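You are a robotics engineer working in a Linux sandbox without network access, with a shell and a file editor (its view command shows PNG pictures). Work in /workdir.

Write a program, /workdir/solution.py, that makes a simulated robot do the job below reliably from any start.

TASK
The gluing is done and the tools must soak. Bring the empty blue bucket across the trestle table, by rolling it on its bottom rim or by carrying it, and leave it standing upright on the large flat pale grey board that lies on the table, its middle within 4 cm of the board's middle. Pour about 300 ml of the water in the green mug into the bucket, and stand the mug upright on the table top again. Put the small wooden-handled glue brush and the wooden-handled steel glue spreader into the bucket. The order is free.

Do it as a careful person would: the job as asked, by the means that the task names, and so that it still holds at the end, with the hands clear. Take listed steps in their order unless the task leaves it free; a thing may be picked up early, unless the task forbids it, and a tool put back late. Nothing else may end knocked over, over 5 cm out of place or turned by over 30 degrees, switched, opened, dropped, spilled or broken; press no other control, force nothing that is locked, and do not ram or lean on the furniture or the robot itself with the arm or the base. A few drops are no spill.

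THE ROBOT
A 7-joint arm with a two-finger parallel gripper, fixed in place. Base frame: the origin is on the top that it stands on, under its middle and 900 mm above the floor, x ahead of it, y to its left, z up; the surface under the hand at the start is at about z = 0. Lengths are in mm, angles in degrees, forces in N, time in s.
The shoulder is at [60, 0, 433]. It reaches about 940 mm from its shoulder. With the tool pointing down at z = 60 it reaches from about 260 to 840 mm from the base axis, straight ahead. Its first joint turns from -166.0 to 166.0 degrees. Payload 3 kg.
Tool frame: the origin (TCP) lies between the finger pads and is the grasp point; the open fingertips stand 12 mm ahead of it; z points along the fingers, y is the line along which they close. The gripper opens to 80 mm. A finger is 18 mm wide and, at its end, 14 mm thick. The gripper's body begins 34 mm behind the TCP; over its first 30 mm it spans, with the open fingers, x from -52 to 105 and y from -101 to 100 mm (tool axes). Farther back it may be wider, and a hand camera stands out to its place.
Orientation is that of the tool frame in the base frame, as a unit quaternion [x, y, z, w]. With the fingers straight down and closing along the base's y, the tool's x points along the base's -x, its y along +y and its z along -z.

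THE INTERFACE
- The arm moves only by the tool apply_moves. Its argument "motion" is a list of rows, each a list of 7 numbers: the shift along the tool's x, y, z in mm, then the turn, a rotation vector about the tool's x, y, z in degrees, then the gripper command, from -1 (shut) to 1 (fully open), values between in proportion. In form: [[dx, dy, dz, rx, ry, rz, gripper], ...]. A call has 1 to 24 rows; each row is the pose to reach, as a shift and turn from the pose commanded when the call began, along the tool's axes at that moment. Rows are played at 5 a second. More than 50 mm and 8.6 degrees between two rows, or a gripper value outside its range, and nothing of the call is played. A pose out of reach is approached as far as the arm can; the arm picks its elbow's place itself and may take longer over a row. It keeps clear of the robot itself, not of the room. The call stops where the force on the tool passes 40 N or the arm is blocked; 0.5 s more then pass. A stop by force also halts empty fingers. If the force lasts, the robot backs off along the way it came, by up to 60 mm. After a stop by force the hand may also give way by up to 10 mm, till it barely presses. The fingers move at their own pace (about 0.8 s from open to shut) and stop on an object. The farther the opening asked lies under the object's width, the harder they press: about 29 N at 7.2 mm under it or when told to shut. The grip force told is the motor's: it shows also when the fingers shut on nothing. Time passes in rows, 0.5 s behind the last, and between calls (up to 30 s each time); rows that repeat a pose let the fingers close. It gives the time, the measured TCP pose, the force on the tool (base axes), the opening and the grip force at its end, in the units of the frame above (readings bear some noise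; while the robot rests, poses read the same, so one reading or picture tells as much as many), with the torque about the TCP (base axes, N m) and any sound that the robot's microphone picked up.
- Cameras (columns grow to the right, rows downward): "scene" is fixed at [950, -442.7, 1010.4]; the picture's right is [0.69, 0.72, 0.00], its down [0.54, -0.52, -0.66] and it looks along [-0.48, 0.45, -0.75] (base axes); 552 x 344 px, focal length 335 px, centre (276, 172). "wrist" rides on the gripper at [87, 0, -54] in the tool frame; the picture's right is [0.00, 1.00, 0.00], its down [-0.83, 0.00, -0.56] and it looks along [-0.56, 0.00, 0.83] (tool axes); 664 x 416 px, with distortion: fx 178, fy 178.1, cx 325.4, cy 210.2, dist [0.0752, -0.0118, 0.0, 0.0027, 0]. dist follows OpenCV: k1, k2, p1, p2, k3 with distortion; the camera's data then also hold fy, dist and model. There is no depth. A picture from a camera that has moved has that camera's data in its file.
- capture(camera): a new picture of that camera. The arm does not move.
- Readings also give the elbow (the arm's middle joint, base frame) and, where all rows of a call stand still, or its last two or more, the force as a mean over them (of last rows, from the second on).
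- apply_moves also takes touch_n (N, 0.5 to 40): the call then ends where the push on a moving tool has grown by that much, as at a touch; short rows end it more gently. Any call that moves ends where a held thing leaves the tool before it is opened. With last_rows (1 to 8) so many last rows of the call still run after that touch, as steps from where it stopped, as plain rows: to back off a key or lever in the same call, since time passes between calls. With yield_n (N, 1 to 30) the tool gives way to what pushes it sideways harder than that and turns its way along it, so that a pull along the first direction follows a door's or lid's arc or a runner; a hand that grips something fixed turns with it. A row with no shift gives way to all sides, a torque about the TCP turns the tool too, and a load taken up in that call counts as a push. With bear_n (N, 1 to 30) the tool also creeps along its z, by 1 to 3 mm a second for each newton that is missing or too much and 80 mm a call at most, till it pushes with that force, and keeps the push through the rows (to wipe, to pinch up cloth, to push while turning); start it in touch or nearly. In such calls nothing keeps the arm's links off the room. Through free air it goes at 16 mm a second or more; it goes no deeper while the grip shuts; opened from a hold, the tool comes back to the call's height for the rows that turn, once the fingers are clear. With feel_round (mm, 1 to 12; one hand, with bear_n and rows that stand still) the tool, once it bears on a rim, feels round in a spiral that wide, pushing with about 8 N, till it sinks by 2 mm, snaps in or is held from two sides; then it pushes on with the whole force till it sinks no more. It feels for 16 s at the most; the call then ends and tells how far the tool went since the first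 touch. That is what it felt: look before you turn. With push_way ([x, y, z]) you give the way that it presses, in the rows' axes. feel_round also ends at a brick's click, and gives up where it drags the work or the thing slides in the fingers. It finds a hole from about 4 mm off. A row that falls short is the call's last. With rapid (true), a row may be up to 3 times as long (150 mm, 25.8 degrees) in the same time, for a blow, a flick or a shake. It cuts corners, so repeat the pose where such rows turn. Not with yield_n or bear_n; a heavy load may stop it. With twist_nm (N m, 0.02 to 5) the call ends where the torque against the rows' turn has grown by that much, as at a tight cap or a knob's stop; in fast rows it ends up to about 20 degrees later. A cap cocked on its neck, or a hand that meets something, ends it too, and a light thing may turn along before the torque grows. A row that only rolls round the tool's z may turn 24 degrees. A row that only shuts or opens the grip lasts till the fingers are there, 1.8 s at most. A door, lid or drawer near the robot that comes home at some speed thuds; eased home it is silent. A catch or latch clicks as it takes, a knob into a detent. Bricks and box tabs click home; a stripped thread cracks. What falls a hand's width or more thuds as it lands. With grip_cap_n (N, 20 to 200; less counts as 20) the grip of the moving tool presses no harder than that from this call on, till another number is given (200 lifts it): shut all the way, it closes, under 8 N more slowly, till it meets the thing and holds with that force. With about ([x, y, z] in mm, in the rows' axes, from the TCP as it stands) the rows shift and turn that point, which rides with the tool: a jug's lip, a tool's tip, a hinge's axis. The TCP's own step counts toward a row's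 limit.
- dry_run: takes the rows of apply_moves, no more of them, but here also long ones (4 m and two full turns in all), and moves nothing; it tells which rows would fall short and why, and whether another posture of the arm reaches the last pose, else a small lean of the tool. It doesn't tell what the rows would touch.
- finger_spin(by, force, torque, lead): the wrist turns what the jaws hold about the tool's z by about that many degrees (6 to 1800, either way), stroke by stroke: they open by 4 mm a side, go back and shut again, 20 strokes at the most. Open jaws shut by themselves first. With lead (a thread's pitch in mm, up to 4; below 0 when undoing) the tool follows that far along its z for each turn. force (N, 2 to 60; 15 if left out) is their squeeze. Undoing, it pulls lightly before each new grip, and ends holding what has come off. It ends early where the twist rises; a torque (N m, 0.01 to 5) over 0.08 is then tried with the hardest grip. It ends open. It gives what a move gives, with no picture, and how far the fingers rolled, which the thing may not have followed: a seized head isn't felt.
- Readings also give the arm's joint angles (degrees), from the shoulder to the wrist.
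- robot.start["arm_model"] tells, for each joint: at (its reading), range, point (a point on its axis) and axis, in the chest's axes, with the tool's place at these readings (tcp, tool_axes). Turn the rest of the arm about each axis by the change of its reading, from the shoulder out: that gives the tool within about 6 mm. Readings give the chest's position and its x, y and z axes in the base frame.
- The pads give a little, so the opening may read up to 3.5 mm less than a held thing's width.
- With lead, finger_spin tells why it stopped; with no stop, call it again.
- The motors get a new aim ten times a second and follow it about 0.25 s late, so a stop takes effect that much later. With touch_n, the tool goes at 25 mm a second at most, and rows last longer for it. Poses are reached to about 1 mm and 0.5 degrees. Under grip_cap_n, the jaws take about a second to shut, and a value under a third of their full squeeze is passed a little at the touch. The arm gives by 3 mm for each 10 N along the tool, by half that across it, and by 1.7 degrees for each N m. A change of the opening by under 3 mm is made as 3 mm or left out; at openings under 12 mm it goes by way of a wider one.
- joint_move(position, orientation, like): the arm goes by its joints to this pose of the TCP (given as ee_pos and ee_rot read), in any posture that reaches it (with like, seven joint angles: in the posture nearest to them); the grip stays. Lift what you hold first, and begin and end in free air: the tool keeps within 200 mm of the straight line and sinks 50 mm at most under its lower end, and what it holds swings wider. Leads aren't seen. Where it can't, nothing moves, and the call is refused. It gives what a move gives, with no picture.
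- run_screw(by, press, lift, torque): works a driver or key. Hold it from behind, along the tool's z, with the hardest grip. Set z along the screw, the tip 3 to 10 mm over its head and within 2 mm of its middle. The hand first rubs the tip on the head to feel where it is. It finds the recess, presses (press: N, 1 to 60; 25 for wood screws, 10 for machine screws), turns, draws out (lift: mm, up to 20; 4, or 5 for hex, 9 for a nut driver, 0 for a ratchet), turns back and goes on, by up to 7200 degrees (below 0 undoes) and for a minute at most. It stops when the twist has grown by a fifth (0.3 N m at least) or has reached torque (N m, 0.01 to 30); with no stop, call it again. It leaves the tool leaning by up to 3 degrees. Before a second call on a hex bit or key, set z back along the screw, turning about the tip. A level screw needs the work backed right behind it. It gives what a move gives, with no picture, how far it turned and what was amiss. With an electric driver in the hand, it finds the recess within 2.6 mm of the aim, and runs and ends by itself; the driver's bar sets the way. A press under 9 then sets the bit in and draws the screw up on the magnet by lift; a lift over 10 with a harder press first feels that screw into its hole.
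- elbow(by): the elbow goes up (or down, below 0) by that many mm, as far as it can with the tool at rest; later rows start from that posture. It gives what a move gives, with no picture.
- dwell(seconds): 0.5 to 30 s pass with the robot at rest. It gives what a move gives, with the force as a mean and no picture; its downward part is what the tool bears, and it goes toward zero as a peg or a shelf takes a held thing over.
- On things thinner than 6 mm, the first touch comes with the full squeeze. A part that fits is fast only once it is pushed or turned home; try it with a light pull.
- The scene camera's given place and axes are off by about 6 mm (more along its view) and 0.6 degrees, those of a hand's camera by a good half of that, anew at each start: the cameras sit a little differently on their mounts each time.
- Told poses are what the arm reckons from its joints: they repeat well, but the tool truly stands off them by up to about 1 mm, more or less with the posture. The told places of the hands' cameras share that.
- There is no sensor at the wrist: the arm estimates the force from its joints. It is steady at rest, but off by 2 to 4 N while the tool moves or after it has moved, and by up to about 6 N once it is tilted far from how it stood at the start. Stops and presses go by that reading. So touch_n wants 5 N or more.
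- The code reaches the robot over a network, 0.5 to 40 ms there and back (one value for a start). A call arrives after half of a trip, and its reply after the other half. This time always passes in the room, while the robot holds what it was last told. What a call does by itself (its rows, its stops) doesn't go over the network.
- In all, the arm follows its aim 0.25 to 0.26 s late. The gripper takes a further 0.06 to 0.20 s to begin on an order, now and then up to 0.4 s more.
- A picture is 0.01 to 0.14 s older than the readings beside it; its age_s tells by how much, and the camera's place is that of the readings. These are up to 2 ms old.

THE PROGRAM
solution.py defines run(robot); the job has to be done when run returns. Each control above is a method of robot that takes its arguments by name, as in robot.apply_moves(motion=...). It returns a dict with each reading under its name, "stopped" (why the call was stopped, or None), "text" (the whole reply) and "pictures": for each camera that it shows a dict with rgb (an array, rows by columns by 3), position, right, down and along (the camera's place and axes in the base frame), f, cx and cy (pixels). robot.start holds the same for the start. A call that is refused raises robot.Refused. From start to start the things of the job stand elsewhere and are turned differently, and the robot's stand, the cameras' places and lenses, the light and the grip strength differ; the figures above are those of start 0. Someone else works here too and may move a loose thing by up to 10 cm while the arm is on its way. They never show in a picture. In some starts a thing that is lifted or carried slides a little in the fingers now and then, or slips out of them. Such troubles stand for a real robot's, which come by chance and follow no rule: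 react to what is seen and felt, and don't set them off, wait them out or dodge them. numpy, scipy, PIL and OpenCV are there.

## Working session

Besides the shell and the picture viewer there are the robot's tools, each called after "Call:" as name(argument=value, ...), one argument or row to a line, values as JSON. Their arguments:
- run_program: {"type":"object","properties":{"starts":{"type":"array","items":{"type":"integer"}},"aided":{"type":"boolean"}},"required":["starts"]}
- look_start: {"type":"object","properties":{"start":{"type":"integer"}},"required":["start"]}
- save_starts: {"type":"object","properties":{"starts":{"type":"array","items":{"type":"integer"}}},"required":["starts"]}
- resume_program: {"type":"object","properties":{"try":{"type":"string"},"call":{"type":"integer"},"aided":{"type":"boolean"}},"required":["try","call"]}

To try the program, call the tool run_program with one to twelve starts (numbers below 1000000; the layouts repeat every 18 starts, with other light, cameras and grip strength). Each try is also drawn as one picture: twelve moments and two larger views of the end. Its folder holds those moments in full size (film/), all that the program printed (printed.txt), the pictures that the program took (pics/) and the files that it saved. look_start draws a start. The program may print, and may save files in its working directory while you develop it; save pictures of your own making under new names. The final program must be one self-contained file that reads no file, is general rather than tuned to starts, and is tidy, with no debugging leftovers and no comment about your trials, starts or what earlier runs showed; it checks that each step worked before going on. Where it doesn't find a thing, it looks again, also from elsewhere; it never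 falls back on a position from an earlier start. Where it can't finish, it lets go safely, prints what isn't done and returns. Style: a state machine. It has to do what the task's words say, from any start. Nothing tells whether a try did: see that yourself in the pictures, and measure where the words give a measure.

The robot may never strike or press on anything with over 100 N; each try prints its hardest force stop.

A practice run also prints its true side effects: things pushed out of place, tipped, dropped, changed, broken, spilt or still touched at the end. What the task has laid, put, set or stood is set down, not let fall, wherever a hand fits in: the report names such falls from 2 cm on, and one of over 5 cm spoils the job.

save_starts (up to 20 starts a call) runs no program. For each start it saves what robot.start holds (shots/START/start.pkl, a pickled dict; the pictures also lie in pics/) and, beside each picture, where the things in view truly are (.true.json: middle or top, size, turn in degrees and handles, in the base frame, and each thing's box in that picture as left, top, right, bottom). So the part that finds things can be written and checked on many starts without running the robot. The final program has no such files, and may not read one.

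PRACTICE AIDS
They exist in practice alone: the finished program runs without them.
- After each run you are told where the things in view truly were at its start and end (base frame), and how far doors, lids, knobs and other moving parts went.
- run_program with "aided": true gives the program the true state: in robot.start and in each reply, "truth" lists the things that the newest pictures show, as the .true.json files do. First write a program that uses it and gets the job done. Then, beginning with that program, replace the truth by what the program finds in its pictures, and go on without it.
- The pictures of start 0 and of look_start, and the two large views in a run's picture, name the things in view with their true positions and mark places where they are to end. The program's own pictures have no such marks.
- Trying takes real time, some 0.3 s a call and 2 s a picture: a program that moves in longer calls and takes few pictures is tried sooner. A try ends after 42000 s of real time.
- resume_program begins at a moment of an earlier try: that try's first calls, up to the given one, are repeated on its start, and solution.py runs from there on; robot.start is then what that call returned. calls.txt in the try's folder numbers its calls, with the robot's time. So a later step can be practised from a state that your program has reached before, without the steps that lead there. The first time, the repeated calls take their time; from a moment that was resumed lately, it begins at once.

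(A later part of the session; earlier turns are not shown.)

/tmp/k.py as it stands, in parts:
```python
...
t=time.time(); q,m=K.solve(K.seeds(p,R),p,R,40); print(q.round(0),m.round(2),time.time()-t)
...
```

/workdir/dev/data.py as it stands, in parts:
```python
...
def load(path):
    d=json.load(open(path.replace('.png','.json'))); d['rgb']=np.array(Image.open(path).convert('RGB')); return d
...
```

View /tmp/m.png

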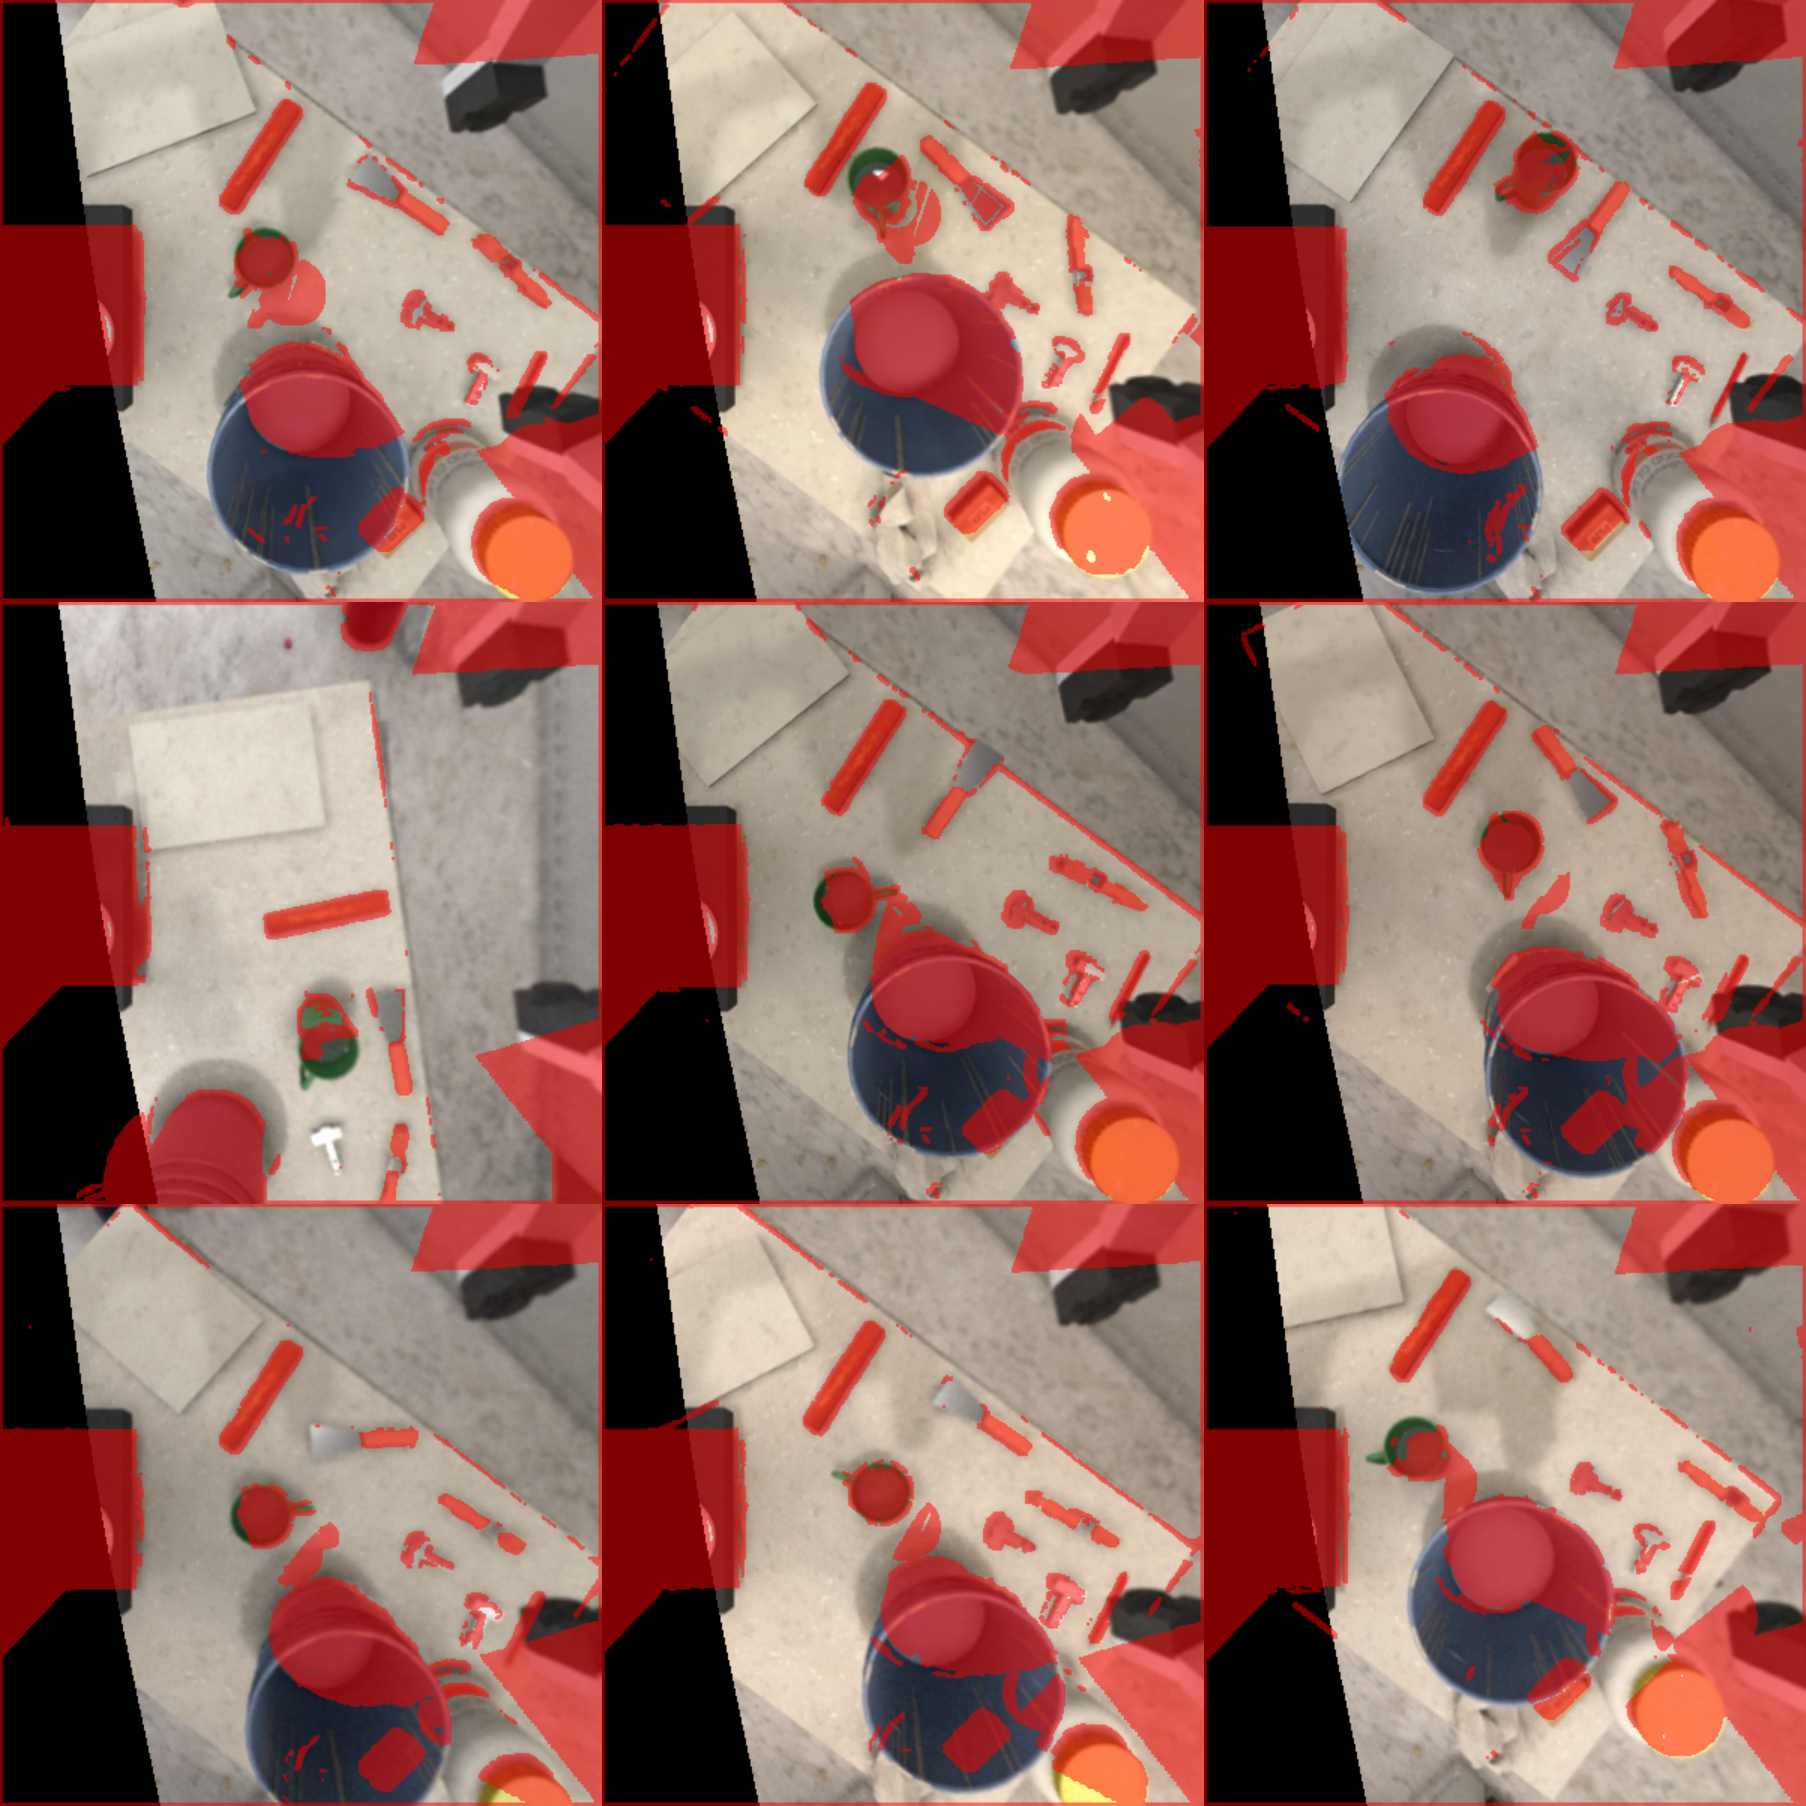

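```bash
cd /workdir && python - <<'EOF'
import pickle,json,numpy as np
for s in range(18):
    d=pickle.load(open(f'shots/{s}/start.pkl','rb')); T={t['name']:t for t in json.load(open(f'shots/{s}/pics/000_scene.true.json'))['things']}
    f=lambda n:(round(np.hypot(*T[n]['centre'][:2])),round(np.degrees(np.arctan2(T[n]['centre'][1],T[n]['centre'][0]))),T[n]['yaw']) if n in T else None
    print(s,d['ee_pos'],d['gripper_width'],[f(n) for n in ('washing bucket','board offcut','mug','glue spreader','glue brush')])
EOF
grep -h "shut\|end grasp\|^set\|^in " runs/005_start4/printed.txt runs/003_start13/printed.txt runs/006_start[123]/printed.txt | cut -c1-150; cat runs/006_start1/calls.txt | head -30
```

```text
0 [336.1, -270.7, 556.3] 80.1 [(468, -18, 153.0), (500, 73, -69.0), (386, 16, 46.0), (696, 21, -35.0), (877, 7, -45.0)]
1 [392.0, 122.6, 517.4] 80.1 [(458, -4, 136.0), (421, 81, -48.0), (467, 30, 95.0), (636, 27, 134.0), (811, 8, 97.0)]
2 [335.0, -244.9, 582.2] 80.1 [(396, -25, -90.0), (488, 72, -35.0), (562, 29, 25.0), (659, 17, 53.0), (864, 4, 144.0)]
3 [473.7, -34.1, 522.5] 80.0 [(514, -58, 2.0), (426, 45, 98.0), (519, -23, 63.0), (679, -20, -80.0), (796, -37, -101.0)]
4 [395.1, -192.7, 588.2] 80.0 [(505, -14, 45.0), (504, 76, -52.0), (371, 9, -171.0), (619, 26, -124.0), (843, 6, -27.0)]
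5 [315.0, 377.0, 514.7] 80.1 [(557, -16, -130.0), (490, 76, 27.0), (470, 16, 88.0), (658, 29, 128.0), (821, 8, -69.0)]
6 [492.7, 12.7, 540.5] 80.0 [(533, -23, 148.0), (470, 70, -132.0), (401, 6, -173.0), (603, 17, 3.0), (812, 1, 146.0)]
7 [431.5, -196.9, 546.7] 80.2 [(536, -18, 45.0), (393, 81, 118.0), (396, 12, -22.0), (651, 19, -35.0), (796, 1, 151.0)]
8 [427.0, -178.5, 534.2] 80.1 [(448, -7, -128.0), (535, 85, -78.0), (313, 27, 11.0), (632, 37, -48.0), (886, 5, 145.0)]
9 [367.7, 316.9, 488.7] 79.9 [(515, -14, -49.0), (480, 80, 155.0), (444, 22, 148.0), (593, 26, -37.0), (772, 8, -52.0)]
10 [375.0, 271.1, 494.6] 80.0 [(365, -10, -178.0), (390, 77, -47.0), (529, 20, -163.0), (696, 21, -35.0), (873, 5, -29.0)]
11 [508.1, -198.5, 499.2] 80.1 [(424, -27, -45.0), (404, 81, 142.0), (470, 20, -175.0), (646, 22, -31.0), (872, 5, 137.0)]
12 [433.4, 35.1, 573.1] 79.9 [(427, -25, -44.0), (430, 86, 160.0), (338, 15, 161.0), (597, 23, -77.0), (811, 5, -51.0)]
13 [451.0, 20.2, 510.2] 80.0 [(428, -49, -169.0), (582, 40, 86.0), (348, -14, 86.0), (586, -8, -158.0), (858, -38, 92.0)]
14 [478.9, 258.9, 567.5] 79.9 [(397, -32, -54.0), (387, 76, -59.0), (486, 20, 102.0), (651, 19, -35.0), (765, 3, -52.0)]
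15 [452.4, -55.8, 565.2] 80.1 [(433, -33, 169.0), (377, 90, -34.0), (483, 25, 52.0), (650, 26, -47.0), (849, 5, -75.0)]
16 [431.3, -46.0, 504.5] 79.9 [(433, -72, -162.0), (469, 31, 86.0), (448, -33, 177.0), (684, -28, -119.0), (852, -41, -114.0)]
17 [456.2, -247.5, 549.4] 79.9 [(434, -24, 149.0), (366, 61, -34.0), (502, 14, 21.0), (687, 9, -140.0), (924, 2, -18.0)]
shut t 8.5 p [571.  -42.4 232.4] z [-0. -0. -1.] w 10.5 gf 44.3 F [ 0.5 -1.6 -0.2] T [-0.06  0.05  0.22] q [ -6.3  13.1   1.5 135.   -0.7  32.   40. ]
set t 29.8 p [ 43.2 569.6 249.7] z [ 0.04 -0.05 -1.  ] w 4.7 gf 44.5 F [-0.9 -1.1 -3.3] T [ 0.03 -0.12 -0.04] q [ 53.7  25.1  39.5 119.8 -25.1  46.   
mug shut t 58.8 p [368.8  98.9  94.8] z [-0.01 -0.01 -1.  ] w 4.2 gf 43.8 F [-1.9  0.5  3.6] T [-0.46  0.31 -0.05] q [ 19.2  22.5  -2.8 163.5  -7.   -
set t 128.6 p [369.3  98.2  98.9] z [-0.   -0.01 -1.  ] w 3.0 gf 44.5 F [ 0.1 -1.9 -0.1] T [-0.05  0.07  0.12] q [ 18.8  21.8  -5.9 163.3 -20.2  -5.1 
shut t 152.2 p [520.4 191.3  76. ] z [ 0.35  0.49 -0.8 ] w 0.0 gf 34.0 F [ 0.  -0.6  0.1] T [0.03 0.17 0.12] q [ 122.8  -77.6 -127.9  126.7 -133.5   1
shut t 9.4 p [ 365.2 -251.   225.8] z [-0.01  -0.008 -1.   ] w 6.1 gf 22.8 F [0.7 1.6 2.2] T [-0.08  0.4   0.02] q [-20.9  -1.1 -18.7 157.1  -2.9  24.
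set t 26.6 p [370.2 463.4 239.5] z [ 0.01  -0.011 -1.   ] w 5.9 gf 22.9 F [-4.4 -3.3 12.2] T [-0.28 -0.32  0.2 ] q [ 30.5  20.2  25.7 125.1 -15.6  37.
mug shut t 50.6 p [347.1 -17.3 101.8] z [-0.002 -0.004 -1.   ] w 5.5 gf 23.4 F [-2.7 -1.8  2.3] T [-0.29 -0.03  0.08] q [ 84.7  48.  -58.5 160.1 101.9
set t 122.1 p [347.2 -17.4 115.7] z [-0.002 -0.016 -1.   ] w 2.9 gf 23.0 F [-1.8  1.8  5.8] T [-0.18  0.1   0.06] q [ 83.3  41.  -59.2 161.3  97.   33
shut t 140.8 p [ 500.9 -115.4   36.7] z [ 0.568  0.231 -0.79 ] w 0.0 gf 16.6 F [-1.  -0.6 -3. ] T [-0.04 -0.13  0.21] q [ -2.   40.9 -13.9 133.7 131.9
shut t 47.5 p [548.6 309.2  17.3] z [-0.4   0.41 -0.82] w 29.8 gf 24.0 F [-0.9  1.8  0.2] T [-0.15 -0.15  0.18] q [19.  56.2  6.9 99.3 39.  45.2 36.7]
end grasp t 72.7 p [466.6  25.8  16.7] z [-0.1  -0.58 -0.81] w 29.9 gf 24.1 F [-2.2  0.8 -1. ] T [ 0.12 -0.01  0.35] q [ 15.3  43.4  -3.7 129.8 -57.6 
in t 88.3 p [ 58.4 380.5 190.1] z [-0.   -0.47 -0.88] w 29.9 gf 23.7 F [-1.3 -0.2 -1. ] T [0.13 0.05 0.18] q [  81.4   13.8    8.5  139.7   -2.3   54.
shut t 107.0 p [800.3 135.6  13.8] z [-0. -0. -1.] w 25.5 gf 23.7 F [-1.   0.2  0. ] T [0.03 0.05 0.08] q [  9.5  77.7   1.6  54.8  -2.3  47.7 -85.9] 
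end grasp t 131.7 p [467.4  20.7  17.6] z [-0.1  -0.58 -0.81] w 25.7 gf 24.2 F [-1.9  0.4  0.7] T [0.17 0.03 0.23] q [ 13.7  43.2  -3.  129.9 -58.9  3
in t 148.2 p [ 59.2 380.3 181.3] z [ 0.   -0.47 -0.88] w 25.7 gf 24.2 F [-1.7  1.3  0.4] T [ 0.09 -0.1   0.14] q [  81.5   15.     8.4  139.8   -2.8  
shut t 46.7 p [676.7 259.8  17.9] z [-0.26 -0.34 -0.91] w 29.4 gf 41.3 F [-0.4  2.4 -0.5] T [-0.05 -0.04 -0.04] q [ 25.2  74.5   0.9  57.9 -12.7  70.6
end grasp t 70.7 p [ 403.2 -203.3   17. ] z [-0.45  0.38 -0.81] w 30.0 gf 40.8 F [-1.5 -0.2 -0.2] T [ 0.04 -0.28 -0.04] q [-29.5  46.   -2.3 121.5   9
in t 86.7 p [133.4 434.5 204.8] z [-0.12 -0.46 -0.88] w 30.0 gf 40.5 F [-0.2  2.8 -0.5] T [-0.27 -0.14 -0.05] q [  73.4   19.     6.3  127.9    0.1   
shut t 107.3 p [820.9  85.1  16.1] z [ 0.21 -0.15 -0.97] w 25.5 gf 40.6 F [ 1.   1.2 -0.1] T [-0.02  0.02 -0.1 ] q [  8.9  74.7  -2.3  63.9 -15.1  31.
end grasp t 137.8 p [ 398.7 -198.3   16.6] z [-0.45  0.38 -0.81] w 25.5 gf 41.5 F [-2.   0.5 -1.4] T [ 0.19 -0.23 -0.05] q [-30.4  45.5  -1.3 122.9   
in t 154.4 p [133.7 435.5 197.4] z [-0.12 -0.45 -0.89] w 25.5 gf 40.7 F [0.6 2.4 1.7] T [ 0.25 -0.06 -0.11] q [  67.5   20.2   12.   128.    -1.9   59
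shut t 48.8 p [ 646.4 -279.5   14. ] z [ 0.    0.01 -1.  ] w 29.4 gf 39.8 F [ 1.6 -0.5  1.2] T [ 0.11  0.16 -0.03] q [ -25.4   59.    -0.1   93.9    1
end grasp t 79.0 p [ 283.2 -491.8   16.9] z [-0.1   0.57 -0.81] w 29.8 gf 39.8 F [ 1.6 -1.1 -1. ] T [ 0.16 -0.14  0.01] q [-63.6  60.1  -4.7  88.3  12
in t 94.7 p [284.7 279.1 225.4] z [-0.33 -0.33 -0.88] w 29.8 gf 39.7 F [ 2.5 -0.2 -2.1] T [ 0.03  0.17 -0.07] q [  44.9    5.6    5.3  144.2    2.2   
shut t 111.9 p [ 629.3 -502.7   15.5] z [-0.05 -0.25 -0.97] w 25.3 gf 39.7 F [ 0.5 -0.7 -0.7] T [ 0.09  0.03 -0.03] q [ -36.9   75.1   -4.4   62.1  -1
end grasp t 138.1 p [ 220.6 -435.2   16.4] z [ 0.59  0.   -0.81] w 25.5 gf 39.9 F [1.7 0.  0.5] T [ 0.27 -0.17 -0.28] q [-73.1  44.8  -2.2 125.9  92.3
in t 155.7 p [284.3 280.1 217. ] z [-0.33 -0.33 -0.88] w 25.5 gf 39.7 F [ 0.7 -0.4 -3.1] T [0.06 0.21 0.09] q [  44.6    6.8    5.6  144.2    2.1   56
1 4.5 s joint_move
2 6.1 s apply_moves
3 7.4 s apply_moves
4 8.7 s apply_moves
5 10.9 s apply_moves
6 14.8 s apply_moves
7 20.1 s apply_moves
8 24.2 s apply_moves
9 26.2 s apply_moves
10 31.3 s apply_moves
11 32.8 s apply_moves
12 34.2 s apply_moves
13 34.2 s capture
14 39.5 s joint_move
15 40.6 s apply_moves
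16 42.7 s apply_moves
17 42.8 s capture
18 43.8 s apply_moves
19 45.7 s apply_moves
20 47.5 s apply_moves
21 49.4 s apply_moves
22 49.4 s capture
23 51.5 s apply_moves
24 53.6 s joint_move
25 56.0 s apply_moves
26 57.9 s apply_moves
27 59.2 s apply_moves
28 60.3 s apply_moves
29 60.4 s capture
30 62.5 s apply_moves
```

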